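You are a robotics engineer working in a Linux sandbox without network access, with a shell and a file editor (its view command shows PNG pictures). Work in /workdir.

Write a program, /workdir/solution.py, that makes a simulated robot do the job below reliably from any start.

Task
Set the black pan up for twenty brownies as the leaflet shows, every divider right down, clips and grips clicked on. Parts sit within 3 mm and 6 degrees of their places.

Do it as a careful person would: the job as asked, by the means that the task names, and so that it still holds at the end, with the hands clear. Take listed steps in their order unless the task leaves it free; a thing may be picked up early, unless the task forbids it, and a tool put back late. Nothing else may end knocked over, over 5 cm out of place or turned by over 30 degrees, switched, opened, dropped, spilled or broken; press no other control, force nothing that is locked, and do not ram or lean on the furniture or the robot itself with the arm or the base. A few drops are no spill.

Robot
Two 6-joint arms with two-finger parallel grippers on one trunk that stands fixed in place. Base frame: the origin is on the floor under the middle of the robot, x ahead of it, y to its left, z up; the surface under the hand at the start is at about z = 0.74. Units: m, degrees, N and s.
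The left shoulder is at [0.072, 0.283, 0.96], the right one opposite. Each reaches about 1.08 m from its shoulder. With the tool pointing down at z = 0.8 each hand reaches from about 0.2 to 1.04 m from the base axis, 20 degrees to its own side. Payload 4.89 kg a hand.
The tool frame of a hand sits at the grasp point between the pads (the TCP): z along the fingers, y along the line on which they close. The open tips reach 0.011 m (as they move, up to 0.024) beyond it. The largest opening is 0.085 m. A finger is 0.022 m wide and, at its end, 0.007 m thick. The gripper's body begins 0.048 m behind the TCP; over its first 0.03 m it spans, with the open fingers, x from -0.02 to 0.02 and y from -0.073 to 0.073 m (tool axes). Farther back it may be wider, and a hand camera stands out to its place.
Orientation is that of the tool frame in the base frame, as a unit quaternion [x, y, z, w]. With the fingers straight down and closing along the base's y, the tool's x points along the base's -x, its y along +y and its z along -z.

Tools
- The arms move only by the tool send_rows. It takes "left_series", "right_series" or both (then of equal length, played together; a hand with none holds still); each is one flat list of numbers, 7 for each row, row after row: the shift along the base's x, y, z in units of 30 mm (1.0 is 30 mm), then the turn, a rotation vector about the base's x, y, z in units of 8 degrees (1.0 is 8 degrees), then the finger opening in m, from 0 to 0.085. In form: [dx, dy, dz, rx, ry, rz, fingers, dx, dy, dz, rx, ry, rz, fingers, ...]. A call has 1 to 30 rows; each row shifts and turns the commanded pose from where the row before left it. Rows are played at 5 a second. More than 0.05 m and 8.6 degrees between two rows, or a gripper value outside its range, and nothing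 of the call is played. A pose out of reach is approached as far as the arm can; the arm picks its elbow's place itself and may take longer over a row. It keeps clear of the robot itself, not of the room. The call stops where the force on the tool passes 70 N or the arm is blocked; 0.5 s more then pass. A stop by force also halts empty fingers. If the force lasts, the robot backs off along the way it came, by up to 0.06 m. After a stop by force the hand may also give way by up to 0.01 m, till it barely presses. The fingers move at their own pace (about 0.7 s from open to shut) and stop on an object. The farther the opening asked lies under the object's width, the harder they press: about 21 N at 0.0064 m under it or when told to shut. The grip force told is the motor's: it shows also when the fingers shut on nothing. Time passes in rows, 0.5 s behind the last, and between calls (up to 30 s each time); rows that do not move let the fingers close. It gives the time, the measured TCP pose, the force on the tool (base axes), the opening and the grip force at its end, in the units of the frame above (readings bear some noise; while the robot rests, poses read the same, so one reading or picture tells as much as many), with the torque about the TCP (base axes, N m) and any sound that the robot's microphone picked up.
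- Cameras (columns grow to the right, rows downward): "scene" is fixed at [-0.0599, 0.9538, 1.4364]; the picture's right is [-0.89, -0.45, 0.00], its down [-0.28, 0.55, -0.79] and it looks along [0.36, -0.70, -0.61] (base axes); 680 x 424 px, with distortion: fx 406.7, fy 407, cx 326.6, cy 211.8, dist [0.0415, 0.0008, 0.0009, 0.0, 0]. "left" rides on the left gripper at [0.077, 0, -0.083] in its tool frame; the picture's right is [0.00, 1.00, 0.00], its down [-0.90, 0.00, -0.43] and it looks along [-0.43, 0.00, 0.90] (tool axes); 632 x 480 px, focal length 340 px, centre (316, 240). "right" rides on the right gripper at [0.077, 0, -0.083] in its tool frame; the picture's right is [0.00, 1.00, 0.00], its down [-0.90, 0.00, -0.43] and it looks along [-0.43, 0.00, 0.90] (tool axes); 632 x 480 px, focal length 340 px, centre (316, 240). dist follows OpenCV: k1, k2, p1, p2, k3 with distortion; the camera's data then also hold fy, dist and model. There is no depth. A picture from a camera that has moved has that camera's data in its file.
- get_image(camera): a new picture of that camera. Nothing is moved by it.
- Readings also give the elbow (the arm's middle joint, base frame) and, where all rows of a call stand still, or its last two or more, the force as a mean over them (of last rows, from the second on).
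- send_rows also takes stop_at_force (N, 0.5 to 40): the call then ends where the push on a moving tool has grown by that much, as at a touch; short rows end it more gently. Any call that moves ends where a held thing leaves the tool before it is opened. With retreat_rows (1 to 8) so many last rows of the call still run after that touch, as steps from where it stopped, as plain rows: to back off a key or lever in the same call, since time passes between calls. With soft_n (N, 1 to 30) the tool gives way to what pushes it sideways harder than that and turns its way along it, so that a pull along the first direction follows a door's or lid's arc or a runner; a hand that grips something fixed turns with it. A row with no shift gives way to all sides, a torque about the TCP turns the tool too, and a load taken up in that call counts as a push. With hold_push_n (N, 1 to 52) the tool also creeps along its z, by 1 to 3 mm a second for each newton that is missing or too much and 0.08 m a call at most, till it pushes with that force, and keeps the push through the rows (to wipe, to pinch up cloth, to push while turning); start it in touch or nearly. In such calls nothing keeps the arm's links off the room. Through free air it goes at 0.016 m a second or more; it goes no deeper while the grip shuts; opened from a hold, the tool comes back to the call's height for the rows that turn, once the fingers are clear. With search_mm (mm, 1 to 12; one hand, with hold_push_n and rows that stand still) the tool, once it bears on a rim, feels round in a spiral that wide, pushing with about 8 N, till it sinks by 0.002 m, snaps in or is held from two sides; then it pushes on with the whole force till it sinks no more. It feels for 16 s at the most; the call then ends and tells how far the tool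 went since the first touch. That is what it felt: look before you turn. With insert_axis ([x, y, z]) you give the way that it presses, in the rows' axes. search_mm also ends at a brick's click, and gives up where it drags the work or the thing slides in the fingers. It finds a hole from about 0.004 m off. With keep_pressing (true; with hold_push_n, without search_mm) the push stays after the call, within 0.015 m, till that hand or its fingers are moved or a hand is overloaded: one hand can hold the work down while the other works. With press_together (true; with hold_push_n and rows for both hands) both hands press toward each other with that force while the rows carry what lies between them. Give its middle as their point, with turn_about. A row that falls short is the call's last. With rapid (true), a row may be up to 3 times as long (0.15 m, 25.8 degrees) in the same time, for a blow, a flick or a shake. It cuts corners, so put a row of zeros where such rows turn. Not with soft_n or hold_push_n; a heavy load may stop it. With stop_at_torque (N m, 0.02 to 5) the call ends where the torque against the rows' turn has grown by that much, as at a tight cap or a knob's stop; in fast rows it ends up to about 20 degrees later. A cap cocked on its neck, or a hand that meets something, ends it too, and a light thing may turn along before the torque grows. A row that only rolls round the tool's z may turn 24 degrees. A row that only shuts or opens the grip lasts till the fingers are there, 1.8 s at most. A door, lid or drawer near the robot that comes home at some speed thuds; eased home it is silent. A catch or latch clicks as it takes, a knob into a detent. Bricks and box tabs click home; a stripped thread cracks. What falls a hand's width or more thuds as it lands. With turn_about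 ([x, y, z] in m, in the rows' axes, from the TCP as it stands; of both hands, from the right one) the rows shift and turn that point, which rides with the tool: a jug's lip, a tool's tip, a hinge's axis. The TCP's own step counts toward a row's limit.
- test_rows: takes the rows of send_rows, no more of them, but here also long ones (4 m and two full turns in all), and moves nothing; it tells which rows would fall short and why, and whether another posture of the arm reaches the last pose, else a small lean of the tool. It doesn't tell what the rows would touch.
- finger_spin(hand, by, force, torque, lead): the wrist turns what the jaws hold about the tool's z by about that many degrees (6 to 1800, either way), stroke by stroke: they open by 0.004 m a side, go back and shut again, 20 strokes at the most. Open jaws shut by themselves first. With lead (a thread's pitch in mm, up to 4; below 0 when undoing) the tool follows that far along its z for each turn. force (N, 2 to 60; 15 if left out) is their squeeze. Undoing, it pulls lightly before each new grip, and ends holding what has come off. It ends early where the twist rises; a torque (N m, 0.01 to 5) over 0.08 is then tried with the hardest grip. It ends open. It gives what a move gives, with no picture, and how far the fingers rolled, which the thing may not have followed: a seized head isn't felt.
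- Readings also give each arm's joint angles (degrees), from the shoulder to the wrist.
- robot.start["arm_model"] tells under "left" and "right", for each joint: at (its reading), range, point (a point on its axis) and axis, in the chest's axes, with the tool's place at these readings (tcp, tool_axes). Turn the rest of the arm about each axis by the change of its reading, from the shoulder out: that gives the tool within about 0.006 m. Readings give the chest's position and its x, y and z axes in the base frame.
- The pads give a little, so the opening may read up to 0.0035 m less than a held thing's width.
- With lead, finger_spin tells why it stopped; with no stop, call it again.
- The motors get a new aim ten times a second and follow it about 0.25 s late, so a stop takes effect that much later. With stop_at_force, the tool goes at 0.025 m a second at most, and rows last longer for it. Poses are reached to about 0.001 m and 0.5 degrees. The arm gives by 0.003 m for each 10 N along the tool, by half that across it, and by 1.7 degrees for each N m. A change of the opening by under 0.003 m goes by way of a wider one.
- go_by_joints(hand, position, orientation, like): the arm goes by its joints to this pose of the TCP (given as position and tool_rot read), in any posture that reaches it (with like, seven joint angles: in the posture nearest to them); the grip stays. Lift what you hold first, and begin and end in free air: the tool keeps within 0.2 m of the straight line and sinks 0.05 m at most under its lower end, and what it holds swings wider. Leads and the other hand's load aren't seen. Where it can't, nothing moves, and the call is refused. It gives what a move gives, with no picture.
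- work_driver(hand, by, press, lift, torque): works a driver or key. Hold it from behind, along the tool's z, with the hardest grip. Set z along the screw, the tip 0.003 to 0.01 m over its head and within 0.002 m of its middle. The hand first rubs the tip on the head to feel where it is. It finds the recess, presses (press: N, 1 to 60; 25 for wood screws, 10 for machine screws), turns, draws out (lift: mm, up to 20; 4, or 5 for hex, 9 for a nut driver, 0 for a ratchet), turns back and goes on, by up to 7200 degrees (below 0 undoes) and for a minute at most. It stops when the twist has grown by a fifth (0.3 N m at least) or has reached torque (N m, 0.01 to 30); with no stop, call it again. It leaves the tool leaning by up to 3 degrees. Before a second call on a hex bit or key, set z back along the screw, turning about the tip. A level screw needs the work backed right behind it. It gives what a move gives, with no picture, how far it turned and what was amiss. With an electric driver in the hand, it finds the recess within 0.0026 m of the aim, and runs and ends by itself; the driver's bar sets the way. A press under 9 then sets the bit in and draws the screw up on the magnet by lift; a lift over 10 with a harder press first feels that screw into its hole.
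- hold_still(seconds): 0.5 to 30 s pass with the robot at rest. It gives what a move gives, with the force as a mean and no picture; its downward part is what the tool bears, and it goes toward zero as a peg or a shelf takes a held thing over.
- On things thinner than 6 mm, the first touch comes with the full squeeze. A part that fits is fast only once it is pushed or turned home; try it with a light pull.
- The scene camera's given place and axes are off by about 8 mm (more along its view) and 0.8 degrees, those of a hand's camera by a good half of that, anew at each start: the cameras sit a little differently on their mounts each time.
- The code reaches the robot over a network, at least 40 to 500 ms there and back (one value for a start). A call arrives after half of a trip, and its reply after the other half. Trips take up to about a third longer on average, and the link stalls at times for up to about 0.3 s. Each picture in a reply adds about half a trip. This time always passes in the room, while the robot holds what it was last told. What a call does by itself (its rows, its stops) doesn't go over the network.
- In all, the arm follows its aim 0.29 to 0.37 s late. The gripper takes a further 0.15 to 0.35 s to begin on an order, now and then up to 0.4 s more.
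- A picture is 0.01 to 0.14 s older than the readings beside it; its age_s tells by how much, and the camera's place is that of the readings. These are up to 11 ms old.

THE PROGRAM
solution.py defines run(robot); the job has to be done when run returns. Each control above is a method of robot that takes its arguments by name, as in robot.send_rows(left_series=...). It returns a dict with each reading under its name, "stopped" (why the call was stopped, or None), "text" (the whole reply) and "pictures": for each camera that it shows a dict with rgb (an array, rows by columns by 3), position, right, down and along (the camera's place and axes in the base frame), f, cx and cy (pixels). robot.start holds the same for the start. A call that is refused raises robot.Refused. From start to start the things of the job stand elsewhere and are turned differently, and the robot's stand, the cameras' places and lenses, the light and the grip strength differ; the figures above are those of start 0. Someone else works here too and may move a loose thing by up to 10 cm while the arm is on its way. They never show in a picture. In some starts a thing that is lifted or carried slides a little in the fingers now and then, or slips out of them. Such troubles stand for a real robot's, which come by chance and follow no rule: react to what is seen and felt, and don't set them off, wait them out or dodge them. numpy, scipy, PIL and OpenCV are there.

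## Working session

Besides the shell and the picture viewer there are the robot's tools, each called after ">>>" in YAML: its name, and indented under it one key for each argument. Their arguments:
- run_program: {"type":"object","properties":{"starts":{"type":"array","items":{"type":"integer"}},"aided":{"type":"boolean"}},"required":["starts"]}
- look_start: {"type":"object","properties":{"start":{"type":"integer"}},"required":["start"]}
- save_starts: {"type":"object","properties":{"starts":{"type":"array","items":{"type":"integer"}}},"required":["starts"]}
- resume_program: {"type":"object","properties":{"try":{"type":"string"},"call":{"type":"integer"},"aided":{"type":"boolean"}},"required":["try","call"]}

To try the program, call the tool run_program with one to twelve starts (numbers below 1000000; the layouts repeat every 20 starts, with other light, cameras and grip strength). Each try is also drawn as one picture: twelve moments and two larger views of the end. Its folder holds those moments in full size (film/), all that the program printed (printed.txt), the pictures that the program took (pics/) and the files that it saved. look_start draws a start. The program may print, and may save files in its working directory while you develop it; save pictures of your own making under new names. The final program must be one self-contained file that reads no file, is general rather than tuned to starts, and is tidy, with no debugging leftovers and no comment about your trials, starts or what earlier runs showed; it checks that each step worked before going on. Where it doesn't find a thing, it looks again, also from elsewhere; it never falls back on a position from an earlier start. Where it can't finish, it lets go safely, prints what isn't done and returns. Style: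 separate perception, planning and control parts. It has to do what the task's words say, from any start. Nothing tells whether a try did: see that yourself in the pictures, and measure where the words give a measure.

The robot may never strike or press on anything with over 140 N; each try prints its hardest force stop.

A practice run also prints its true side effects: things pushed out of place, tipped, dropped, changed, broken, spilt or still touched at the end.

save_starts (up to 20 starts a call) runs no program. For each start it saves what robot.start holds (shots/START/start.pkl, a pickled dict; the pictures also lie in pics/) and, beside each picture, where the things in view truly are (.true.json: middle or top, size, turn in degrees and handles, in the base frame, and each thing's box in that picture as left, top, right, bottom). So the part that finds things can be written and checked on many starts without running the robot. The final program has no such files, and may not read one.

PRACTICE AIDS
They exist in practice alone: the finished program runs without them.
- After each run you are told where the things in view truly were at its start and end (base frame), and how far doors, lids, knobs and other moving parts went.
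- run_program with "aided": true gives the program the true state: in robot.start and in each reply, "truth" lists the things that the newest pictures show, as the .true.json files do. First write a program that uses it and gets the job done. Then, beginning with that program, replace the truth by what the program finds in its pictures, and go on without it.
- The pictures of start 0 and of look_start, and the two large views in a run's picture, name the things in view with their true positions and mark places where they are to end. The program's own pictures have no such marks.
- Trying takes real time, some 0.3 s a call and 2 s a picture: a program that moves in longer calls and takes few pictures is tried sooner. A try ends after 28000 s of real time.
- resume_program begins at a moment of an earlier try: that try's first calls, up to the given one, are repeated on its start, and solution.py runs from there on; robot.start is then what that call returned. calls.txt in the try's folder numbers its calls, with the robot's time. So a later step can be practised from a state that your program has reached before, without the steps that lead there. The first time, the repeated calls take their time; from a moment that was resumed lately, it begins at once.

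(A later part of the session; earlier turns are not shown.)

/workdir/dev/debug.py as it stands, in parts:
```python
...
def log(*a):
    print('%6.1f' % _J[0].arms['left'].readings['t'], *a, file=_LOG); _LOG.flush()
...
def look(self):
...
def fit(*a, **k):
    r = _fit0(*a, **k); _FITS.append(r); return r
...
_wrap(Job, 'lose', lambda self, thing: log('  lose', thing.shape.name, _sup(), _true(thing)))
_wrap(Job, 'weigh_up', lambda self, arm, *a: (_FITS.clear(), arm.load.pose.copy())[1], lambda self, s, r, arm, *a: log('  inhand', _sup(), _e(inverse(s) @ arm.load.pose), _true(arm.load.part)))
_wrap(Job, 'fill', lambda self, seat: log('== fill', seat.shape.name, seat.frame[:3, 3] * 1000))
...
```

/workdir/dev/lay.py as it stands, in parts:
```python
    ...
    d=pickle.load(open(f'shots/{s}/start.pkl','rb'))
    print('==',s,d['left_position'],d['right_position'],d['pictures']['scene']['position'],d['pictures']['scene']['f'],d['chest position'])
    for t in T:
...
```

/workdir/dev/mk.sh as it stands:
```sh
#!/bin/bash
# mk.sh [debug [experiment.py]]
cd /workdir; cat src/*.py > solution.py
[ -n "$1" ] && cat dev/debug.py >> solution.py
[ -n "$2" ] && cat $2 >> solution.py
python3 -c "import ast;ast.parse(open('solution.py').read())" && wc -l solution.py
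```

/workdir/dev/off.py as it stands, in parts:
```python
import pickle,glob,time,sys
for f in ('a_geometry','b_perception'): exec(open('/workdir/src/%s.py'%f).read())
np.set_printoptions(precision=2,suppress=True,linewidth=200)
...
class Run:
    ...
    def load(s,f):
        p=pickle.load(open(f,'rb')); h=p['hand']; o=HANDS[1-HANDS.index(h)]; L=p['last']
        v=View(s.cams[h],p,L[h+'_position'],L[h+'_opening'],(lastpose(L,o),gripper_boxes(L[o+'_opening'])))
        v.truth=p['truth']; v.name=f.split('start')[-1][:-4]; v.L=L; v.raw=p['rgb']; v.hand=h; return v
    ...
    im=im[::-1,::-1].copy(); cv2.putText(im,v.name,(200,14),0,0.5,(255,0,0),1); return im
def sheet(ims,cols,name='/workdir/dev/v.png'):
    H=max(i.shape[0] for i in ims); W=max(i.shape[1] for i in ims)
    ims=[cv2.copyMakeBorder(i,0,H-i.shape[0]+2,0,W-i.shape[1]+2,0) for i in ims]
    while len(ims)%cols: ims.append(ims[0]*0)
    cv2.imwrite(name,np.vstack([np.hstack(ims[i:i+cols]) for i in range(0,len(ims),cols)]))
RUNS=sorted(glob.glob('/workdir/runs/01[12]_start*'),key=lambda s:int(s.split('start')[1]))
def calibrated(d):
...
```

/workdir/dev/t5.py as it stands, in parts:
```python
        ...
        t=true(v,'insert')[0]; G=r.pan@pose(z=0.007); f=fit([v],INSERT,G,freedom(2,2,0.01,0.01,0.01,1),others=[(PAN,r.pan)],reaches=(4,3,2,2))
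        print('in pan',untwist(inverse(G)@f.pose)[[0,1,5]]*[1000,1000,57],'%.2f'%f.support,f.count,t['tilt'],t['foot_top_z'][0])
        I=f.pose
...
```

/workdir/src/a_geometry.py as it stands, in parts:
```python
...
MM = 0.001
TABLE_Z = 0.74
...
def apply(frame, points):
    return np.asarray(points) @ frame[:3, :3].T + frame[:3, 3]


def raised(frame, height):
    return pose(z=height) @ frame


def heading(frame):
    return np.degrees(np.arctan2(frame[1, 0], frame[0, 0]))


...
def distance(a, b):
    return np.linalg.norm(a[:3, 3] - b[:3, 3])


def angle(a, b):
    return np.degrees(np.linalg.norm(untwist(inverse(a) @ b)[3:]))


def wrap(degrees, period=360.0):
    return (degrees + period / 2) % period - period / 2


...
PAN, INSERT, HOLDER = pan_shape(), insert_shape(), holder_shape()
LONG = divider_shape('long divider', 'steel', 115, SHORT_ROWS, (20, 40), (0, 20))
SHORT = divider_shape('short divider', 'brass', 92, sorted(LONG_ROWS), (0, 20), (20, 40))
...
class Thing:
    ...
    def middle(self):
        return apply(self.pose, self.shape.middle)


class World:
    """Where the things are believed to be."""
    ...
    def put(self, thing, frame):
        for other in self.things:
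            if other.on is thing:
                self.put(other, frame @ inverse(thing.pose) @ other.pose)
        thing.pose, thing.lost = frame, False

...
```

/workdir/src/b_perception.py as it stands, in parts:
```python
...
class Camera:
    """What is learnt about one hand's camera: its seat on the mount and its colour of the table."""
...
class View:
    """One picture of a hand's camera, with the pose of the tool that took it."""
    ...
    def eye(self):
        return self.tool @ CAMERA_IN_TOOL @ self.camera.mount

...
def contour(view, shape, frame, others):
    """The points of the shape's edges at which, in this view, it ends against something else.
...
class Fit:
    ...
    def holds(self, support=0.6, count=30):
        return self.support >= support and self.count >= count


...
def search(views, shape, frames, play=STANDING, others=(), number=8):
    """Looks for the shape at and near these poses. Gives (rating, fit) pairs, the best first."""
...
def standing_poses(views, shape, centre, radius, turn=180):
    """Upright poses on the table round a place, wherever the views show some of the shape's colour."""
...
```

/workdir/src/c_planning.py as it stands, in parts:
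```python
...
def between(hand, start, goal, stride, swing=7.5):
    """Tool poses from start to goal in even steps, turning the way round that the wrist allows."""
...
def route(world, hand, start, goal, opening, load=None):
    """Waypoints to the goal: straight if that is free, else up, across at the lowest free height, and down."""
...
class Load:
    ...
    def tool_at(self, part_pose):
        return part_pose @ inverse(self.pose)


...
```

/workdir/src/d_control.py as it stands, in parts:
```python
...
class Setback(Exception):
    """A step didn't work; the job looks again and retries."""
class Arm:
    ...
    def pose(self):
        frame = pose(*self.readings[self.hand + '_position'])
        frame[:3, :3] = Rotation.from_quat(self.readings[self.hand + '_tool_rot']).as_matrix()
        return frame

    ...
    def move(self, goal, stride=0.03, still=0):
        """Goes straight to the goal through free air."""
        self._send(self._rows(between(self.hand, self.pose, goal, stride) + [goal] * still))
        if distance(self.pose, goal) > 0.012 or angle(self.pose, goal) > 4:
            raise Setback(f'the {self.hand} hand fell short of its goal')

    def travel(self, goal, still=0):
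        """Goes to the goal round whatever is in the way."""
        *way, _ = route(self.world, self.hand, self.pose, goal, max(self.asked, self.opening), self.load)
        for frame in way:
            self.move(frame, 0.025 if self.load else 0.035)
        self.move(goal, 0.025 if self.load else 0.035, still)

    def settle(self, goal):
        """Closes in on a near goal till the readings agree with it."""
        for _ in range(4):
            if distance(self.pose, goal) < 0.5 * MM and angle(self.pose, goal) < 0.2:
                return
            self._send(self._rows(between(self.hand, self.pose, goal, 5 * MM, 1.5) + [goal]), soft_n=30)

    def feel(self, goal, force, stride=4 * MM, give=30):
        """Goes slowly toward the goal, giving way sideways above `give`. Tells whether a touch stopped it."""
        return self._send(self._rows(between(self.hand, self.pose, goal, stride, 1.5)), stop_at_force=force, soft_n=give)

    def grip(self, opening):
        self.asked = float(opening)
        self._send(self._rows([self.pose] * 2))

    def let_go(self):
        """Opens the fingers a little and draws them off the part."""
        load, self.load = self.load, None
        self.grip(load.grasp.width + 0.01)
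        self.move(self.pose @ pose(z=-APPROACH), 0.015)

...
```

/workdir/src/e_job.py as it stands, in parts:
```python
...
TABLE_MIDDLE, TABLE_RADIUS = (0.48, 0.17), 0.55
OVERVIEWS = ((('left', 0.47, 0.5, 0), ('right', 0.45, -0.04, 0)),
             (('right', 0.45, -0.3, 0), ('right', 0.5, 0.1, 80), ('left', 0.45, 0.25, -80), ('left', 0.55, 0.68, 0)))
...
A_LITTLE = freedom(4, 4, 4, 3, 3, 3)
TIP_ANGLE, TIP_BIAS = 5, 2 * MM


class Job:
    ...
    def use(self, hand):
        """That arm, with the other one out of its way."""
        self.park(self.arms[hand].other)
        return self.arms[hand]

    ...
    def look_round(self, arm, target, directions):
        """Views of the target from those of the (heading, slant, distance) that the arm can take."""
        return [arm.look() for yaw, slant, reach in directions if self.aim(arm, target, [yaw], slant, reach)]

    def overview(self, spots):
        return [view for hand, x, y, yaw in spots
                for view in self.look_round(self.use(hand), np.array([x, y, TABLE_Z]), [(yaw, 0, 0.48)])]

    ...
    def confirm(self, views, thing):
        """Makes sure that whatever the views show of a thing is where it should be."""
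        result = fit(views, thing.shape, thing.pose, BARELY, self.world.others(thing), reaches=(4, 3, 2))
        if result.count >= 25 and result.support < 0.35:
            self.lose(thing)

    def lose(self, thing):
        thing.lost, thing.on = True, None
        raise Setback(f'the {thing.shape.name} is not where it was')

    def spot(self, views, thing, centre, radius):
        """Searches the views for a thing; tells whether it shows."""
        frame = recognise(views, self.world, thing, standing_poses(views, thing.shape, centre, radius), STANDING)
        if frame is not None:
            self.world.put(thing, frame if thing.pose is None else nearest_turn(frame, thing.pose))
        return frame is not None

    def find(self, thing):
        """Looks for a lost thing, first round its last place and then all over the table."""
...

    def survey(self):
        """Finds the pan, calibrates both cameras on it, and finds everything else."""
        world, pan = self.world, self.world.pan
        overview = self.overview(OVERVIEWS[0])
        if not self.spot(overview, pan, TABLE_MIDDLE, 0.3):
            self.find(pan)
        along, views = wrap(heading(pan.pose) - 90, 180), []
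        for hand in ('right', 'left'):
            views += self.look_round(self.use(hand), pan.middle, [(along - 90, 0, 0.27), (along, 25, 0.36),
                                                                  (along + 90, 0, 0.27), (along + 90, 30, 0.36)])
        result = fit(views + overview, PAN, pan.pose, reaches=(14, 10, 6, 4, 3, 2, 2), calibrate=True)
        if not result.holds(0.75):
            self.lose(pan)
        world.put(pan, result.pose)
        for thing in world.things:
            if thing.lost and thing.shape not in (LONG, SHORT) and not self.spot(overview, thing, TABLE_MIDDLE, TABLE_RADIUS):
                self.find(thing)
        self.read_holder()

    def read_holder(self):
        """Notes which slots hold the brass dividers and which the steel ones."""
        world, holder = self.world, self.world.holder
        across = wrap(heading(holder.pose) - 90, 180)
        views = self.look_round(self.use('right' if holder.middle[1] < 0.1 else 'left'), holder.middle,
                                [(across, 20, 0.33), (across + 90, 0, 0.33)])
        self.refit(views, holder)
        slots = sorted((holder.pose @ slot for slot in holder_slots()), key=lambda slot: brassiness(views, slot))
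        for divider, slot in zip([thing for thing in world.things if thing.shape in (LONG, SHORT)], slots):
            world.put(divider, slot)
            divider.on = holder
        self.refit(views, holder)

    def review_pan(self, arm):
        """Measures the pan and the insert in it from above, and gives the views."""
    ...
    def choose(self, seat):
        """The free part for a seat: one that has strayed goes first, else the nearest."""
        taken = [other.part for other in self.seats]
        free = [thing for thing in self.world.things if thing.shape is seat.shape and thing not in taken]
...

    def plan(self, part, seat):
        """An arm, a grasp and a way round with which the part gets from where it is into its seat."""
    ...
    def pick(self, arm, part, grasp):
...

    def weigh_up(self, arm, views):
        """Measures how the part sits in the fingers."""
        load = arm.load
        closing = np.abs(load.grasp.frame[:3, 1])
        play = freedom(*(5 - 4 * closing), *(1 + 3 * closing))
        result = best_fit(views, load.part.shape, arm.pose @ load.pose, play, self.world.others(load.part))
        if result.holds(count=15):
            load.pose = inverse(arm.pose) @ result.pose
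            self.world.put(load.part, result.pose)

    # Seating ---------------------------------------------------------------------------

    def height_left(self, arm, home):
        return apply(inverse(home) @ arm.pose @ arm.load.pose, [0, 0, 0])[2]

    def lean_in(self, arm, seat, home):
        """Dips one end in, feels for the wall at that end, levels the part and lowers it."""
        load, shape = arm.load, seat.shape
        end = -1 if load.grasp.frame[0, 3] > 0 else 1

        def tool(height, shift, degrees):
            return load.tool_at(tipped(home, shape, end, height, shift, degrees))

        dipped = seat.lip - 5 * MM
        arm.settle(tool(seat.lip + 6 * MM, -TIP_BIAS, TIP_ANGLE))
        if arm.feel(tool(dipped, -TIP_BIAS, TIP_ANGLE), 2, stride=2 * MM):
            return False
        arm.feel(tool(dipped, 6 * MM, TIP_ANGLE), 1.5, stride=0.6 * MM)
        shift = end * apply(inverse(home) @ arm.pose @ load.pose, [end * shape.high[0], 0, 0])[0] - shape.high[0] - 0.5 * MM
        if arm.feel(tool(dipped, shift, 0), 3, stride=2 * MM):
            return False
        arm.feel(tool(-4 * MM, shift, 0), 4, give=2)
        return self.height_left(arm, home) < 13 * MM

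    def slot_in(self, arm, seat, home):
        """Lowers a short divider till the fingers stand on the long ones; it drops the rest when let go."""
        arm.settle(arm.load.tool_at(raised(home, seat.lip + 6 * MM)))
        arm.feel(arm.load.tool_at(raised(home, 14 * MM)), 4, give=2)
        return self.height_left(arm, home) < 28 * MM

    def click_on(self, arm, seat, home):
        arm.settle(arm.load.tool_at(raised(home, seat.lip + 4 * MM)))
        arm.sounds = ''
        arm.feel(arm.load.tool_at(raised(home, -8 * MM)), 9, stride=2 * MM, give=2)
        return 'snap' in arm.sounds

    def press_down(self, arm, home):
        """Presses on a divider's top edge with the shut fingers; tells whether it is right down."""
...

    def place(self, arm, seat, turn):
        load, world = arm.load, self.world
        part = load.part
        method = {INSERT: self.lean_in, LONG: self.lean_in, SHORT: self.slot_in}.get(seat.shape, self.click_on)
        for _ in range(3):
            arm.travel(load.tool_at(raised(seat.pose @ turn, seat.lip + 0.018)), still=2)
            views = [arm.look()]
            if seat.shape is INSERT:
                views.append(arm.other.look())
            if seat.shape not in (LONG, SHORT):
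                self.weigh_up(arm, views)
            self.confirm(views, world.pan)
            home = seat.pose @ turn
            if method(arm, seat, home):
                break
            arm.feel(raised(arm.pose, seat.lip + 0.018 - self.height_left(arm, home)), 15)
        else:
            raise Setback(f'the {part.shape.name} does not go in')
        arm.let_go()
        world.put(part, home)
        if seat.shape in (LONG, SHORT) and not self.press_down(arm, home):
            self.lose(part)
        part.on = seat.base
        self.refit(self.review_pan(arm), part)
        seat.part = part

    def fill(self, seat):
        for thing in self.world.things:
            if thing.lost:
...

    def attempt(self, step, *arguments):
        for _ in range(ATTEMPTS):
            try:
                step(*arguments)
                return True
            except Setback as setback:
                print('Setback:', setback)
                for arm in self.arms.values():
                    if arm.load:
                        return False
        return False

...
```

```bash
cd /workdir && head -22 runs/014_start5/log.txt | cut -c1-200; echo; grep -v "   pic" runs/014_start0/log.txt | cut -c1-170 | head -120
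```

```text
   6.3    pic 1 left
  13.4    pic 2 right
  13.4   spot pan False 0.58/425 0.58/425  7s
  13.4  find pan
  27.0    pic 3 left
  34.1    pic 4 right
  34.1   spot pan False 0.56/434 0.56/434  9s
  46.0    pic 5 right
  50.4    pic 6 right
  59.8    pic 7 left
  64.4    pic 8 left
  64.4   spot pan False 0.81/300 0.81/300  38s
  64.4 SETBACK in find the pan is nowhere to be seen
  97.4    pic 9 left
 104.4    pic 10 right
 104.4   spot pan False 0.56/425 0.56/425  5s
 104.4  find pan
 116.7    pic 11 left
 123.7    pic 12 right
 123.7   spot pan False 0.56/409 0.56/409  12s
 138.1    pic 13 right
 142.5    pic 14 right

  12.5   spot pan True 0.77/397 0.77/397 err [-2.8  2.1  2.4] yaw -0.1 tilt 0.0/0 7s
  53.3   spot holder True 0.89/194 0.88/194 err [ 1.3  0.6 -0. ] yaw 0.5 tilt 0.0/0 6s
  53.3   spot insert True 0.98/254 0.96/254 err [ 0.6 -0.  -0. ] yaw -0.3 tilt 0.0/0 19s
  53.3   spot rim clip True 0.98/187 0.98/187 err [0.4 0.5 0. ] yaw -0.1 tilt 0.0/0 4s
  53.3   spot handle grip True 1.00/245 1.00/114 err [-0.   0.3 -0. ] yaw -0.4 tilt 0.0/0 4s
  53.3   spot rim clip True 0.98/170 0.98/170 err [ 0.2 -0.1  0. ] yaw 0.0 tilt 0.0/0 2s
  53.3   spot handle grip True 1.00/245 1.00/53 err [-0.   0.5  0. ] yaw -0.5 tilt 0.0/0 2s
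  95.2   refit holder 0.76/414 0.76/414 [ 0.3  1.2 -0.  -0.  -0.  -0.1] err [ 0.   0.6 -0. ] yaw 0.4 tilt 0.0/0
  95.2   refit holder 1.00/275 [ 0.  0. -0. -0. -0.  0.] err [-0.   0.6 -0. ] yaw 0.4 tilt 0.0/0
  95.2 == fill insert [0. 0. 7.]
 102.7     no reach right [ 493.9  308.8 1022. ] [ -19.4    1.4   53.1 -147.3]
 102.7     no reach right [ 497.5  358.2 1071.5] [ -19.4    1.4   54.7 -148.9]
 102.7  pick left insert [419.6 584.  780. ] roll 0 at [117.5  -0.   78.9] att [ 0.   0.  41.1 79.6]
 107.6   refit insert 0.96/279 [-0.1  0.2  0.   0.   0.   0. ] err [0.4 0.1 0. ] yaw -0.3 tilt 0.0/0
 114.7     settle 4.9s [ 0.4 -0.4 -0.1 -0.2 -0.1  0.1]
 117.2     feel 5 False [-0.3  0.5  0.2 -0.2 -0.1  0.1] [-0.1, -0.2, 0.2] [0.02, -0.04, 0.0]
 118.6   confirm insert 0.93/83 err [-0.3  0.   0.4] yaw -0.3 tilt 0.2/0
 120.8     feel 15 False [ 0.2 -0.6 -0.1  0.7  0.  -0. ] [0.2, -0.2, -2.5] [0.18, -0.27, -0.04]
 120.8   held 0.0034 16.2 [ 0.3  0.  -0.2 -0.   0.1  0. ]
 124.5 SETBACK in move the insert slipped out of the fingers
 124.5 == fill insert [0. 0. 7.]
 124.5  find insert
 136.4   spot insert True 0.96/628 0.96/628 err [ 0.3  0.1 -0. ] yaw 0.4 tilt 0.0/0 15s
 136.4     no reach right [ 493.9  308.8 1022. ] [ -19.4    1.4   53.1 -147.3]
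 136.4     no reach right [ 497.5  358.2 1071.5] [ -19.4    1.4   54.7 -148.9]
 136.4  pick left insert [411.3 561.1 780. ] roll 0 at [117.5  -0.   78.9] att [-0.   0.  37.9 75.5]
 153.9   refit insert 0.99/272 [-0.2 -0.2  0.   0.   0.  -0.1] err [ 0.2 -0.1  0. ] yaw 0.4 tilt 0.0/0
 160.9     settle 4.6s [0.1 0.1 0.2 0.  0.3 0.2]
 163.5     feel 5 False [ 0.3 -0.1  0.4  0.1 -0.3 -0.3] [0.7, -1.1, -0.3] [0.0, -0.04, -0.02]
 164.9   confirm insert 0.93/57 err [ 0.4 -0.2 -0. ] yaw 0.5 tilt 0.1/0
 167.1     feel 15 False [ 0.1  0.3  0.1  0.5  0.1 -0.2] [-0.3, 0.1, -3.1] [0.11, -0.31, 0.04]
 167.1   held 0.0033 16.9 [-0.3  0.  -0.4  0.   0.3  0. ]
 174.8   inhand 1.00/62 [ 1.  -0.2  0.5  0.8 -0.6  0.1] err [-0.8 -0.2  2.3] yaw -0.1 tilt 1.3/2
 174.8   confirm pan 0.99/84 err [-0.3 -0.3  2.3] yaw -0.1 tilt 0.0/0
 180.6     settle 5.8s [ 0.4  0.  -0.2  0.  -0.1 -0.1]
 182.6     feel 2 False [-0.3  0.5  0.2  0.  -0.2 -0. ] [-0.2, -0.6, -2.6] [-0.34, 0.01, 0.02]
 184.7     feel 1.5 True [-0.2 -4.8  0.2  0.1 -0.1 -0.1] [0.6, -0.7, -3.3] [-0.35, 0.02, 0.01]
 187.9     feel 3 False [-0.3 -0.1  0.2 -0.1 -0.1 -0.1] [-0.4, 0.7, -2.8] [-0.35, 0.02, 0.0]
 191.0     feel 4 True [-0.1 -0.5 -5.9 -0.5 -0.3 -0. ] [0.5, -0.1, -3.1] [-0.31, 0.06, 0.03]
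 191.0   lean_in True [-0.6  0.5  2.9  0.3  0.5  0. ] 
 196.0   refit pan 1.00/220 [ 0.3 -0.2 -0.  -0.  -0.  -0. ] err [-0.1 -0.1  2.3] yaw -0.1 tilt 0.0/0
 196.0   refit insert 1.00/180 [-0.1  1.1  0.   0.  -0.  -0.1] err [ 0.  -0.1 -0. ] yaw -0.2 tilt 0.0/0
 196.0   refit insert 1.00/180 [ 0.  0.  0.  0. -0. -0.] err [ 0.  -0.1 -0. ] yaw -0.2 tilt 0.0/0
 196.0 == fill long divider [ 0. 46.  3.]
 201.8  pick right long divider [ 501.3 -182.4  768. ] roll 0 at [ 0. -0. 44.] att [  0.   -0.   12.8 -89.4]
 205.6   refit holder 1.00/174 [-0.  -0.1 -0.  -0.  -0.   0. ] err [ 0.1  0.6 -0. ] yaw 0.5 tilt 0.0/0
 212.4     settle 4.7s [ 0.6 -0.5 -0.3  0.5  0.2 -0. ]
 214.9     feel 5 False [-0.3  0.1  0.  -0.1 -0.2 -0. ] [0.4, 0.9, 0.5] [-0.05, -0.02, 0.02]
 216.3   confirm holder 0.97/38 err [ 0.1  0.6 -0. ] yaw 0.5 tilt 0.0/0
 218.5     feel 15 False [ 0.  -0.   0.1  0.   0.   0. ] [0.2, -0.5, -0.9] [0.04, 0.01, 0.01]
 218.5   held 0.0018 15.2 [ 0.3  0.  -0.1  0.   0.2  0. ]
 225.2   confirm pan 1.00/49 err [-0.1 -0.1  2.3] yaw -0.1 tilt 0.0/0
 228.4     settle 3.2s [-0.3  0.1 -0.  -0.1 -0.   0.2]
 230.3     feel 2 False [-0.2  0.1  0.2 -0.1 -0.   0.2] [0.2, 0.7, -0.9] [-0.01, 0.0, 0.0]
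 232.7     feel 1.5 True [ 4.3 -0.3  0.4 -0.1  0.1 -0. ] [-0.7, 1.2, -0.8] [0.02, 0.0, -0.01]
 234.7     feel 3 False [-0.2  0.3 -0.6 -0.1 -0.1  0.1] [-0.7, -0.5, -0.8] [0.0, 0.01, 0.02]
 237.2     feel 4 True [-0.1  0.3 -7.4 -0.1 -0.1  0.1] [-0.9, -0.3, 0.9] [-0.02, -0.02, 0.0]
 237.2   lean_in True [-1.2 -0.4  3.4 -0.1  0.1 -0.1] 
 243.5     feel 6 True [ 0.2  0.3 -3.6 -0.1 -0.2  0.1] [-0.2, -0.7, 0.0] [0.02, -0.05, 0.01]
 244.6   press True
 248.5   refit pan 1.00/216 [-0.1  0.1 -0.  -0.   0.   0. ] err [-0.3 -0.2  2.3] yaw -0.1 tilt 0.0/0
 248.5   refit insert 1.00/192 [ 1.2 -0.1  0.  -0.   0.  -0.2] err [-0.4  0.6 -0. ] yaw -0.4 tilt 0.0/0
 248.5   refit long divider 0.96/161 0.94/159 [-2.9  2.2  0.   0.   0.  -0.1] err [-2.9 -2.6 -0. ] yaw -0.5 tilt 0.0/0
 248.5 == fill long divider [0. 0. 3.]
 248.5  pick right long divider [ 469.2 -190.1  768. ] roll 0 at [ 0. -0. 44.] att [  0.   -0.   12.7 -89.3]
 255.1   refit holder 1.00/180 [-0.1 -0.3 -0.  -0.  -0.  -0. ] err [ 0.4  0.6 -0. ] yaw 0.4 tilt 0.0/0
 262.2     settle 5.0s [ 0.3  0.   0.6  0.   0.4 -0.2]
 264.7     feel 5 False [ 0.1 -0.7 -0.4 -0.1 -0.1 -0.2] [-0.6, -0.6, -0.2] [0.01, -0.04, 0.02]
 266.1   confirm holder 0.95/60 err [ 0.4  0.6 -0. ] yaw 0.4 tilt 0.0/0
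 268.3     feel 15 False [-0.1 -0.1  0.1  0.   0.   0. ] [-0.1, -0.4, -1.0] [-0.04, 0.0, 0.01]
 268.3   held 0.0021 14.8 [-0.1  0.   0.4  0.   0.1  0. ]
 274.8   confirm pan 1.00/103 err [-0.3 -0.2  2.3] yaw -0.1 tilt 0.0/0
 280.3     settle 5.5s [-0.2 -0.4 -0.3  0.1  0.   0. ]
 282.3     feel 2 False [ 0.3 -0.2  0.6  0.1  0.   0. ] [-0.4, -0.6, -1.2] [-0.01, 0.0, 0.01]
 284.2     feel 1.5 True [5.3 0.5 1.5 0.  0.1 0.2] [0.0, 1.1, -1.0] [-0.07, 0.05, 0.03]
 286.2     feel 3 False [-0.3 -0.2 -0.3  0.1  0.   0.1] [-1.1, 0.1, -0.1] [0.01, 0.03, -0.02]
 291.0     feel 4 True [ 0.  -0.2 -4.1  0.1  0.   0.1] [-0.4, -0.3, 0.6] [0.02, 0.02, 0.01]
 291.0   lean_in True [ 0.1  0.2  0.1  0.1 -0.  -0.1] 
 297.3     feel 6 True [-0.2  0.8 -3.7  0.1 -0.1  0.1] [-0.7, 0.4, 1.5] [-0.02, 0.02, 0.0]
 298.5   press True
 302.4   refit pan 1.00/216 [-0.1 -0.1 -0.  -0.   0.  -0. ] err [-0.1 -0.3  2.3] yaw -0.1 tilt 0.0/0
 302.4   refit insert 1.00/215 [ 0.2 -0.4  0.  -0.   0.   0.2] err [ 0.4  0.4 -0. ] yaw -0.2 tilt 0.0/0
 302.4   refit long divider 0.98/179 [ 0.6 -1.2 -0.  -0.  -0.  -0.2] err [ 1.6 -0.1 -0. ] yaw -0.3 tilt 0.0/0
 302.4 == fill long divider [  0. -46.   3.]
 302.4  pick right long divider [ 437.5 -197.7  768. ] roll 0 at [ 0. -0. 44.] att [  0.   -0.   12.7 -89.2]
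 307.9   refit holder 1.00/188 [-0.1  0.  -0.  -0.  -0.  -0. ] err [ 0.4  0.5 -0. ] yaw 0.4 tilt 0.0/0
 314.8     settle 4.8s [-0.8 -0.5  0.3 -0.2 -0.  -0.1]
 317.4     feel 5 False [ 0.2 -0.   0.5 -0.2 -0.  -0.1] [-1.0, -0.3, -0.6] [-0.02, 0.01, -0.02]
 318.7   confirm holder 0.99/73 err [ 0.4  0.5 -0. ] yaw 0.4 tilt 0.0/0
 321.0     feel 15 False [-0.2 -0.4  0.4  0.   0.   0. ] [-0.5, 0.9, -0.4] [-0.01, -0.02, 0.01]
 321.0   held 0.0022 15.0 [-0.2  0.  -0.5  0.   0.   0. ]
 327.9   confirm pan 1.00/51 err [-0.1 -0.3  2.3] yaw -0.1 tilt 0.0/0
 331.1     settle 3.2s [ 0.   0.3  0.3  0.1 -0.   0.1]
 333.1     feel 2 False [-0.  -0.  -0.2  0.1 -0.   0.1] [-0.3, -0.5, -0.6] [-0.01, -0.02, -0.01]
 335.1     feel 1.5 True [ 5.3  0.3  0.5  0.1 -0.   0.2] [-0.3, 0.7, 0.0] [0.05, -0.04, -0.01]
 337.1     feel 3 False [-0.2  0.2 -0.4  0.1  0.1  0.1] [-0.5, 0.5, -0.7] [0.01, -0.01, 0.01]
 339.9     feel 4 True [ 0.   0.3 -4.1  0.1  0.1  0. ] [0.0, -0.4, 1.4] [0.02, -0.02, 0.01]
 339.9   lean_in True [-0.1 -0.3  0.1  0.1 -0.1 -0. ] 
 345.9     feel 6 True [-0.1  0.  -3.8  0.1  0.1  0. ] [-0.2, 0.6, 1.7] [0.02, -0.01, -0.01]
 347.1   press True
 351.0   refit pan 1.00/216 [-0.3 -0.3 -0.  -0.   0.  -0. ] err [ 0.1 -0.6  2.3] yaw -0.1 tilt 0.0/0
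 351.0   refit insert 1.00/212 [ 0.1 -0.1  0.  -0.   0.   0. ] err [ 0.5  0.  -0. ] yaw -0.2 tilt 0.0/0
 351.0   refit long divider 0.93/179 [-0.1  0.8 -0.   0.   0.  -0.1] err [-1.1 -0.8 -0. ] yaw -0.3 tilt 0.0/0
 351.0 == fill short divider [-69.   0.   3.]
 351.0  pick right short divider [ 405.4 -205.5  768. ] roll 0 at [ 0.  -0.  46.4] att [  0.   -0.   12.6 -89.2]
 356.7   refit holder 1.00/190 [ 0.4  0.1 -0.  -0.  -0.   0. ] err [ 0.2  0.8 -0. ] yaw 0.5 tilt 0.0/0
 360.2     settle 1.4s [0.  0.2 0.1 0.1 0.1 0.1]
 362.8     feel 5 False [0.1 0.5 0.6 0.1 0.1 0.1] [0.1, 0.0, 0.1] [0.0, 0.0, -0.01]
 364.3   confirm holder 0.93/60 err [ 0.2  0.8 -0. ] yaw 0.5 tilt 0.0/0
 366.5     feel 15 False [ 0.   0.3  0.1 -0.2 -0.   0. ] [0.1, -1.0, 0.7] [0.0, 0.02, 0.0]
 366.5   held 0.0021 14.7 [-0.1  0.  -0.6  0.  -0.1  0. ]
 374.2   confirm pan 1.00/52 err [ 0.1 -0.6  2.3] yaw -0.1 tilt 0.0/0
 376.1     settle 1.9s [ 0.1  0.3  0.3  0.   0.1 -0. ]
 378.4     feel 4 True [-0.3 -0.  -4.2  0.1 -0.4 -0. ] [-0.6, -0.7, 1.4] [-0.02, 0.0, 0.02]
 378.4   slot_in True [-0.6  0.1 18.2  0.1  0.4  0. ] 
 385.7     feel 6 True [-0.1  0.3 -3.7 -0.  -0.3 -0. ] [-0.7, 0.8, 1.0] [0.01, 0.04, -0.02]
 386.8   press True
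 390.5   refit pan 1.00/216 [ 0.3  0.2 -0.   0.   0.  -0. ] err [-0.1 -0.3  2.3] yaw -0.2 tilt 0.0/0
 390.5   refit insert 1.00/208 [-0.   0.   0.  -0.   0.   0.1] err [ 0.4  0.3 -0. ] yaw -0.1 tilt 0.0/0
 390.5   refit short divider 0.86/142 [-1.8 -0.9 -0.   0.   0.   0.2] err [ 1.2  0.9 -0. ] yaw 0.0 tilt 0.0/1
```

```bash
cd /workdir && grep -v "   pic" runs/014_start0/log.txt | cut -c1-150 | sed -n '121,400p' | grep -v "settle\|feel 15\|feel 5 \|refit pan\|refit insert\|refit holder\|confirm" | head -70; cat > dev/lv.py <<'E'
# load views saved by the harness
import pickle,glob,time,sys,os
for f in ('a_geometry','b_perception','c_planning'): exec(open('/workdir/src/%s.py'%f).read())
np.set_printoptions(precision=2,suppress=True,linewidth=200)
SH={s.name:s for s in globals().values() if isinstance(s,Shape)}
def lv(d,n,cams=None):
    d=d if d.startswith('/') else '/workdir/runs/'+d
    p=pickle.load(open('%s/%03d.pkl'%(d,n),'rb')); rgb=cv2.imread('%s/%03d.png'%(d,n))[...,::-1]
    cam=(cams or {}).get(p['hand'])
    if cam is None:
        cam=Camera(); cam.mount,cam.white=p['mount'],p['white']
        if cams is not None: cams[p['hand']]=cam
    v=View(cam,dict(p['pic'],rgb=rgb),p['tcp'],p['opening'],p['other']); v.raw=rgb; v.truth=p['truth']; v.hand=p['hand']; v.name='%s/%d'%(d.split('/')[-1],n)
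    w=World()
    for t,(name,fr,lost,on) in zip(w.things,p['world']): t.pose,t.lost,t.on=fr,lost,(None if on is None else w.things[on])
    v.world=w; return v
def draw(v,items,z=1,gam=0.8,others=()):
    im=cv2.resize((255*(v.raw[...,::-1]/255.)**gam).astype(np.uint8),None,fx=z,fy=z,interpolation=cv2.INTER_CUBIC)
    for shape,T in items:
        _,px,n=contour(v,shape,T,others)
        for q in px: cv2.circle(im,tuple(((q+0.5)*z*16-8).astype(int)),10,(255,0,255),-1,cv2.LINE_AA,4)
    im=im[::-1,::-1].copy(); cv2.putText(im,v.name,(200,14),0,0.5,(255,0,0),1); return im
def sheet(ims,cols,name='/workdir/dev/v.png'):
    H=max(i.shape[0] for i in ims); W=max(i.shape[1] for i in ims)
    ims=[cv2.copyMakeBorder(i,0,H-i.shape[0]+2,0,W-i.shape[1]+2,0) for i in ims]
    while len(ims)%cols: ims.append(ims[0]*0)
    cv2.imwrite(name,np.vstack([np.hstack(ims[i:i+cols]) for i in range(0,len(ims),cols)]))
def true(v,name): return [t for t in v.truth if name in t['name']]
E
```

```text
 390.5 == fill short divider [-23.   0.   3.]
 390.5  pick right short divider [ 373.1 -212.8  768. ] roll 0 at [ 0.  -0.  46.4] att [  0.   -0.   12.6 -89.1]
 409.4   held 0.0017 15.1 [-0.2  0.  -0.   0.  -0.2  0. ]
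 424.4     feel 4 True [-0.7  0.8 -3.5 -0.2  0.2  0.1] [0.7, 1.0, 1.4] [0.01, -0.03, -0.02]
 424.4   slot_in True [-0.6 -0.9 17.5 -0.2 -0.2 -0.1] 
 431.4     feel 6 True [-0.8  0.1 -3.8  0.1  0.1  0.1] [0.0, -0.3, 1.3] [0.02, 0.01, -0.04]
 432.6   press True
 434.6   refit short divider 0.94/130 [-0.2 -1.5  0.  -0.   0.   0.2] err [-0.7  1.5 -0. ] yaw 0.1 tilt 0.0/0
 434.6 == fill short divider [23.  0.  3.]
 434.6  pick right short divider [ 341.  -220.7  768. ] roll 0 at [ 0.  -0.  46.4] att [  0.   -0.   12.5 -88.9]
 453.7   held 0.0021 14.9 [-1.2  0.   0.3  0.  -0.1  0. ]
 468.6     feel 4 True [ 0.1  0.3 -3.1 -0.2  0.3 -0.1] [0.1, 0.3, 1.9] [-0.01, -0.02, -0.03]
 468.6   slot_in True [ 0.3 -0.5 17.1 -0.2 -0.3  0.1] 
 476.1     feel 6 True [ 0.3  0.3 -3.9 -0.2  0.2 -0.1] [-0.1, 0.3, 1.4] [0.01, -0.03, 0.03]
 477.3   press True
 479.3   refit short divider 0.94/128 [-0.5  1.1  0.   0.  -0.   0.3] err [ 0.  -1.7 -0. ] yaw 0.2 tilt 0.0/0
 479.3 == fill short divider [69.  0.  3.]
 479.3  pick right short divider [ 309.3 -228.4  768. ] roll 0 at [ 0.  -0.  46.4] att [  0.   -0.   12.3 -88.8]
 497.8   held 0.0018 14.9 [ 0.7  0.   0.6  0.  -0.1  0. ]
 512.6     feel 4 True [ 0.1 -0.2 -3.   0.1  0.2 -0. ] [-0.2, -0.2, 0.7] [0.02, 0.03, 0.0]
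 512.6   slot_in True [ 0.3  0.3 17.   0.1 -0.2  0. ] 
 519.9     feel 6 True [-0.3  0.1 -3.9 -0.1 -0.1 -0. ] [0.9, -0.9, 0.5] [0.03, 0.03, 0.0]
 521.1   press True
 524.8   refit short divider 0.96/142 [ 1.8  0.4  0.  -0.  -0.   0.4] err [-1.4 -0.7 -0. ] yaw 0.3 tilt 0.0/0
 524.8 == fill rim clip [ 0.  96.2 51. ]
 531.9  pick left rim clip [316.2 145.9 748. ] roll 0 at [-0.   0.  25.9] att [  0.   -0.  -26.   50.1]
 536.2   refit rim clip 0.95/41 [-0.3  0.6 -0.  -0.  -0.  -0.3] err [-0.3  0.3  0. ] yaw -0.3 tilt 0.0/0
 549.2   held 0.0203 20.9 [ 0.   0.  -0.1  0.  -0.   0. ]
 553.7   inhand 0.94/47 [ 2.  -0.2 -1.6  0.1 -1.4 -0.6] err [ 0.7  1.2 -2. ] yaw 0.1 tilt 1.7/0
 561.4     feel 9 True [-1.  -0.2 -6.1  0.2 -0.4  0.2] [-0.2, 1.2, -0.8] [0.13, -0.02, -0.01]
 561.4   click_on True [ 1.3 -0.3 -2.  -0.2 -0.4 -0.2] snap
 567.8   refit rim clip 0.96/78 [ 0.5 -1.  -0.  -0.  -0.   0.4] err [ 0.8  0.1 -0. ] yaw 0.2 tilt 0.0/0
 567.8 == fill rim clip [  0.  -96.2  51. ]
 567.8  pick left rim clip [288.4 225.5 748. ] roll 0 at [ 0.  -0.  25.9] att [ -0.   -0.  -13.9 -54.2]
 572.9   refit rim clip 1.00/79 [ 0.1 -0.2 -0.   0.   0.   0.2] err [ 0.6  0.7 -0. ] yaw 0.1 tilt 0.0/0
 586.1   held 0.0202 20.8 [ 0.2  0.  -0.1  0.  -0.1  0. ]
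 592.4   inhand 0.88/49 [-1.3  0.2 -1.3 -0.2  2.6 -0.4] err [ 0.1 -0.5 -1.7] yaw -0.8 tilt 2.3/0
 600.0     feel 9 True [-0.5 -0.4 -7.   0.2 -0.8 -0.1] [-1.6, -0.2, 0.4] [-0.22, -0.03, 0.0]
 600.0   click_on True [-1.3  0.4 -1.   0.2  0.8  0.1] snap
 606.6   refit rim clip 0.86/90 [-0.1  1.1 -0.  -0.   0.   0.5] err [-1.3  0.2 -0. ] yaw -0.6 tilt 0.0/0
 606.6 == fill handle grip [152.4   0.   48. ]
 606.6  pick left handle grip [318.  314.5 749. ] roll 0 at [-0.  0. 26.] att [-0.  -0.   6.5 83. ]
 612.8   refit handle grip 1.00/107 [-0.4 -0.1 -0.  -0.   0.   0.2] err [0.1 0.  0. ] yaw -0.4 tilt 0.0/0
 626.1   held 0.0219 20.8 [-0.   0.  -0.4  0.   0.2  0. ]
 632.9   inhand 0.88/77 [-0.7 -0.5 -0.9  0.   0.2 -0.1] err [-1.3 -0.1  0.7] yaw -0.1 tilt 0.2/0
 640.5     feel 9 True [ 0.8 -0.6 -9.   0.2  0.2  0.1] [-1.8, -0.6, -0.6] [-0.05, -0.06, 0.03]
 640.5   click_on True [-0.9 -0.7  1.  -0.2  0.2 -0.1] snap
 647.3   refit handle grip 0.98/121 [-0.5 -0.3 -0.  -0.  -0.   0. ] err [-0.7 -0.6 -0. ] yaw -0.2 tilt 0.0/0
 647.3 == fill handle grip [-152.4    0.    48. ]
 647.3  pick left handle grip [307.  -36.7 749. ] roll 0 at [ 0. -0. 26.] att [ -0.   -0.  -46.6   2.3]
 651.8   refit handle grip 1.00/106 [ 0.3  0.1  0.   0.   0.  -0.1] err [-0.3  0.4  0. ] yaw -0.5 tilt 0.0/0
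 663.6   held 0.0221 20.8 [ 0.5  0.  -0.6  0.  -0.   0. ]
 668.9   inhand 0.88/78 [ 0.8 -0.5  0.4 -0.2 -0.5  0.2] err [-0.3  0.5  0.5] yaw 0.0 tilt 0.4/0
 676.5     feel 9 True [ 0.5  0.4 -8.7 -0.   0.1 -0.1] [-0.2, 0.0, 1.1] [-0.03, -0.03, 0.02]
 676.5   click_on True [ 0.6 -0.4  0.7 -0.  -0.1  0.1] snap
 683.8   refit handle grip 0.99/121 [ 0.1 -0.3 -0.  -0.   0.  -0.2] err [ 0.   0.1 -0. ] yaw -0.3 tilt 0.0/0
```

```bash
cd /workdir && python3 - <<'E'
import re
s=open('src/e_job.py').read()
a=s.index('    def survey(self):'); b=s.index('    def read_holder(self):')
s=s[:a]+'''    def calibrate(self):
        """Finds the pan and fits both cameras' mounts to views of it from all sides. Gives the overviews."""
        overviews = []
        for spots in OVERVIEWS:
            overviews += self.overview(spots)
            for _, rough in search(overviews, PAN, standing_poses(overviews, PAN, TABLE_MIDDLE, 0.3), number=3)[:1]:
                across = wrap(heading(rough.pose) - 90, 180)
                directions = [(across - 90, 0, 0.27), (across, 25, 0.36), (across + 90, 0, 0.27), (across + 90, 30, 0.36)]
                views = [view for hand in ('right', 'left')
                         for view in self.look_round(self.use(hand), apply(rough.pose, PAN.middle), directions)]
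                result = fit(views + overviews, PAN, rough.pose, reaches=(14, 10, 6, 4, 3, 2, 2), calibrate=True)
                if result.holds(0.75):
                    self.world.put(self.world.pan, result.pose)
                    return overviews
                for arm in self.arms.values():
                    arm.camera.mount = np.eye(4)
        raise Setback('the pan is nowhere to be seen')

    def survey(self):
        overviews = self.calibrate()
        for thing in self.world.things:
            if thing.lost and thing.shape not in (LONG, SHORT) and not self.spot(overviews, thing, TABLE_MIDDLE, TABLE_RADIUS):
                self.find(thing)
        self.read_holder()

'''+s[b:]
a=s.index('    def weigh_up(self'); b=s.index('    # Seating')
s=s[:a]+s[b:]
s=s.replace("arm.settle(tool(seat.lip + 6 * MM, -TIP_BIAS, TIP_ANGLE))","arm.settle(tool(seat.lip + HOVER, -TIP_BIAS, TIP_ANGLE))")
s=s.replace("arm.settle(arm.load.tool_at(raised(home, seat.lip + 6 * MM)))","arm.settle(arm.load.tool_at(raised(home, seat.lip + HOVER)))")
s=s.replace("arm.settle(arm.load.tool_at(raised(home, seat.lip + 4 * MM)))","arm.settle(arm.load.tool_at(raised(home, seat.lip + HOVER)))")
s=s.replace("TIP_ANGLE, TIP_BIAS = 5, 2 * MM","TIP_ANGLE, TIP_BIAS = 5, 2 * MM\nHOVER = 14 * MM")
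a=s.index('    def place(self'); b=s.index('    def attempt(self')
s=s[:a]+'''    def place(self, arm, seat, turn):
        load, world = arm.load, self.world
        part, home = load.part, seat.pose @ turn
        method = {INSERT: self.lean_in, LONG: self.lean_in, SHORT: self.slot_in}.get(seat.shape, self.click_on)
        arm.travel(load.tool_at(raised(home, seat.lip + HOVER + 4 * MM)), still=2)
        self.confirm([arm.look()], world.pan)
        if not method(arm, seat, home):
            arm.feel(raised(arm.pose, seat.lip + 2 * HOVER - self.height_left(arm, home)), 15)
            raise Setback(f'the {part.shape.name} does not go in')
        arm.let_go()
        world.put(part, home)
        if seat.shape in (LONG, SHORT) and not self.press_down(arm, home):
            self.lose(part)
        part.on = seat.base
        views = self.review_pan(arm)
        self.confirm(views, part)
        seat.part = part

    def fill(self, seat):
        for thing in self.world.things:
            if thing.lost:
                self.find(thing)
        part = self.choose(seat)
        arm, grasp, turn = self.plan(part, seat)
        self.pick(arm, part, grasp)
        self.place(arm, seat, turn)

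'''+s[b:]
open('src/e_job.py','w').write(s)
s=open('src/d_control.py').read()
s=s.replace('''        for _ in range(4):
            if distance(self.pose, goal) < 0.5 * MM and angle(self.pose, goal) < 0.2:''','''        for _ in range(3):
            if distance(self.pose, goal) < 0.8 * MM and angle(self.pose, goal) < 0.3:''')
open('src/d_control.py','w').write(s)
s=open('dev/debug.py').read()
s='\n'.join(l for l in s.split('\n') if "'weigh_up'" not in l)
open('dev/debug.py','w').write(s)
E
cat > dev/x_drop.py <<'E'

# drop data: drops one long, one short, one clip and one grip on the way, looks, and goes on
def drop_on_way(job, arm, goal, share):
    way = [arm.pose] + route(job.world, arm.hand, arm.pose, goal, 0.002, arm.load)
    frames = [f for a, b in zip(way, way[1:]) for f in between(arm.hand, a, b, 0.012)[1:]]
    k = max(2, int(share * len(frames)))
    for a in way[1:2]: arm.move(a)
    frames = [f for f in frames[:k] if f[2, 3] >= arm.pose[2, 3] - 0.03][-1:]
    if frames and len(way) > 2: arm.move(frames[0])
    part = arm.load.part; arm.load = None; part.lost = True
    arm.grip(arm.opening + 0.012); arm.grip(arm.opening + 0.012); arm.move(raised(arm.pose, 0.04))
    return part
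def experiment(job, robot):
    rng = np.random.default_rng(int(abs(robot.start['left_position'][0]) * 1e4) + int(robot.start['pictures']['left']['rgb'].sum() % 1000))
    job.attempt(job.survey)
    victims = [1 + rng.integers(3), 4 + rng.integers(4), 8 + rng.integers(2), 10 + rng.integers(2)]
    for i, seat in enumerate(job.seats):
        if i not in victims:
            if i < 8 and not job.attempt(job.fill, seat): return
            continue
        try:
            part = job.choose(seat); arm, grasp, turn = job.plan(part, seat); job.pick(arm, part, grasp)
            share = rng.uniform(0.1, 1)
            drop_on_way(job, arm, arm.load.tool_at(raised(seat.pose @ turn, seat.lip + 0.018)), share)
        except Setback as e:
            log('natural', e); share = -1
        place = np.r_[part.middle[:2], TABLE_Z + 0.02]; n = _N[0]
        arm = job.use('left' if place[1] > 0.05 else 'right')
        job.look_round(arm, place, [(-75, 20, 0.38), (0, 25, 0.38), (0, 0, 0.4), (75, 20, 0.38)])
        T = [t for t in arm.readings['truth'] if part.shape.name in t['name']]
        log('DROP', job.world.things.index(part), part.shape.name, 'share %.2f' % share, 'pics', n + 1, _N[0], place, [(t['centre'], t['yaw'], t['tilt'], t['foot_top_z']) for t in T if t['tilt'] > 2 or 'divider' not in t['name']])
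        seat.part = part; job.world.things.remove(part); job.world.things.append(part); part.shape = part.shape
        job.world.things[:] = sorted(job.world.things, key=lambda t: t.order)
        part.gone = True
_fill1 = Job.fill
def _fill(self, seat):
    for t in self.world.things:
        if t.lost and not getattr(t, 'gone', 0): self.find(t)
    part = self.choose(seat); arm, grasp, turn = self.plan(part, seat); self.pick(arm, part, grasp); self.place(arm, seat, turn)
Job.fill = _fill
E
sed -i "s/        seat.part = part; job.world.things.remove.*/        seat.part = part/; /job.world.things\[:\] = sorted/d" dev/x_drop.py; dev/mk.sh
```

```text
1156 solution.py
```

```bash
cd /workdir && dev/mk.sh d dev/x_drop.py
```

```text
1262 solution.py
```

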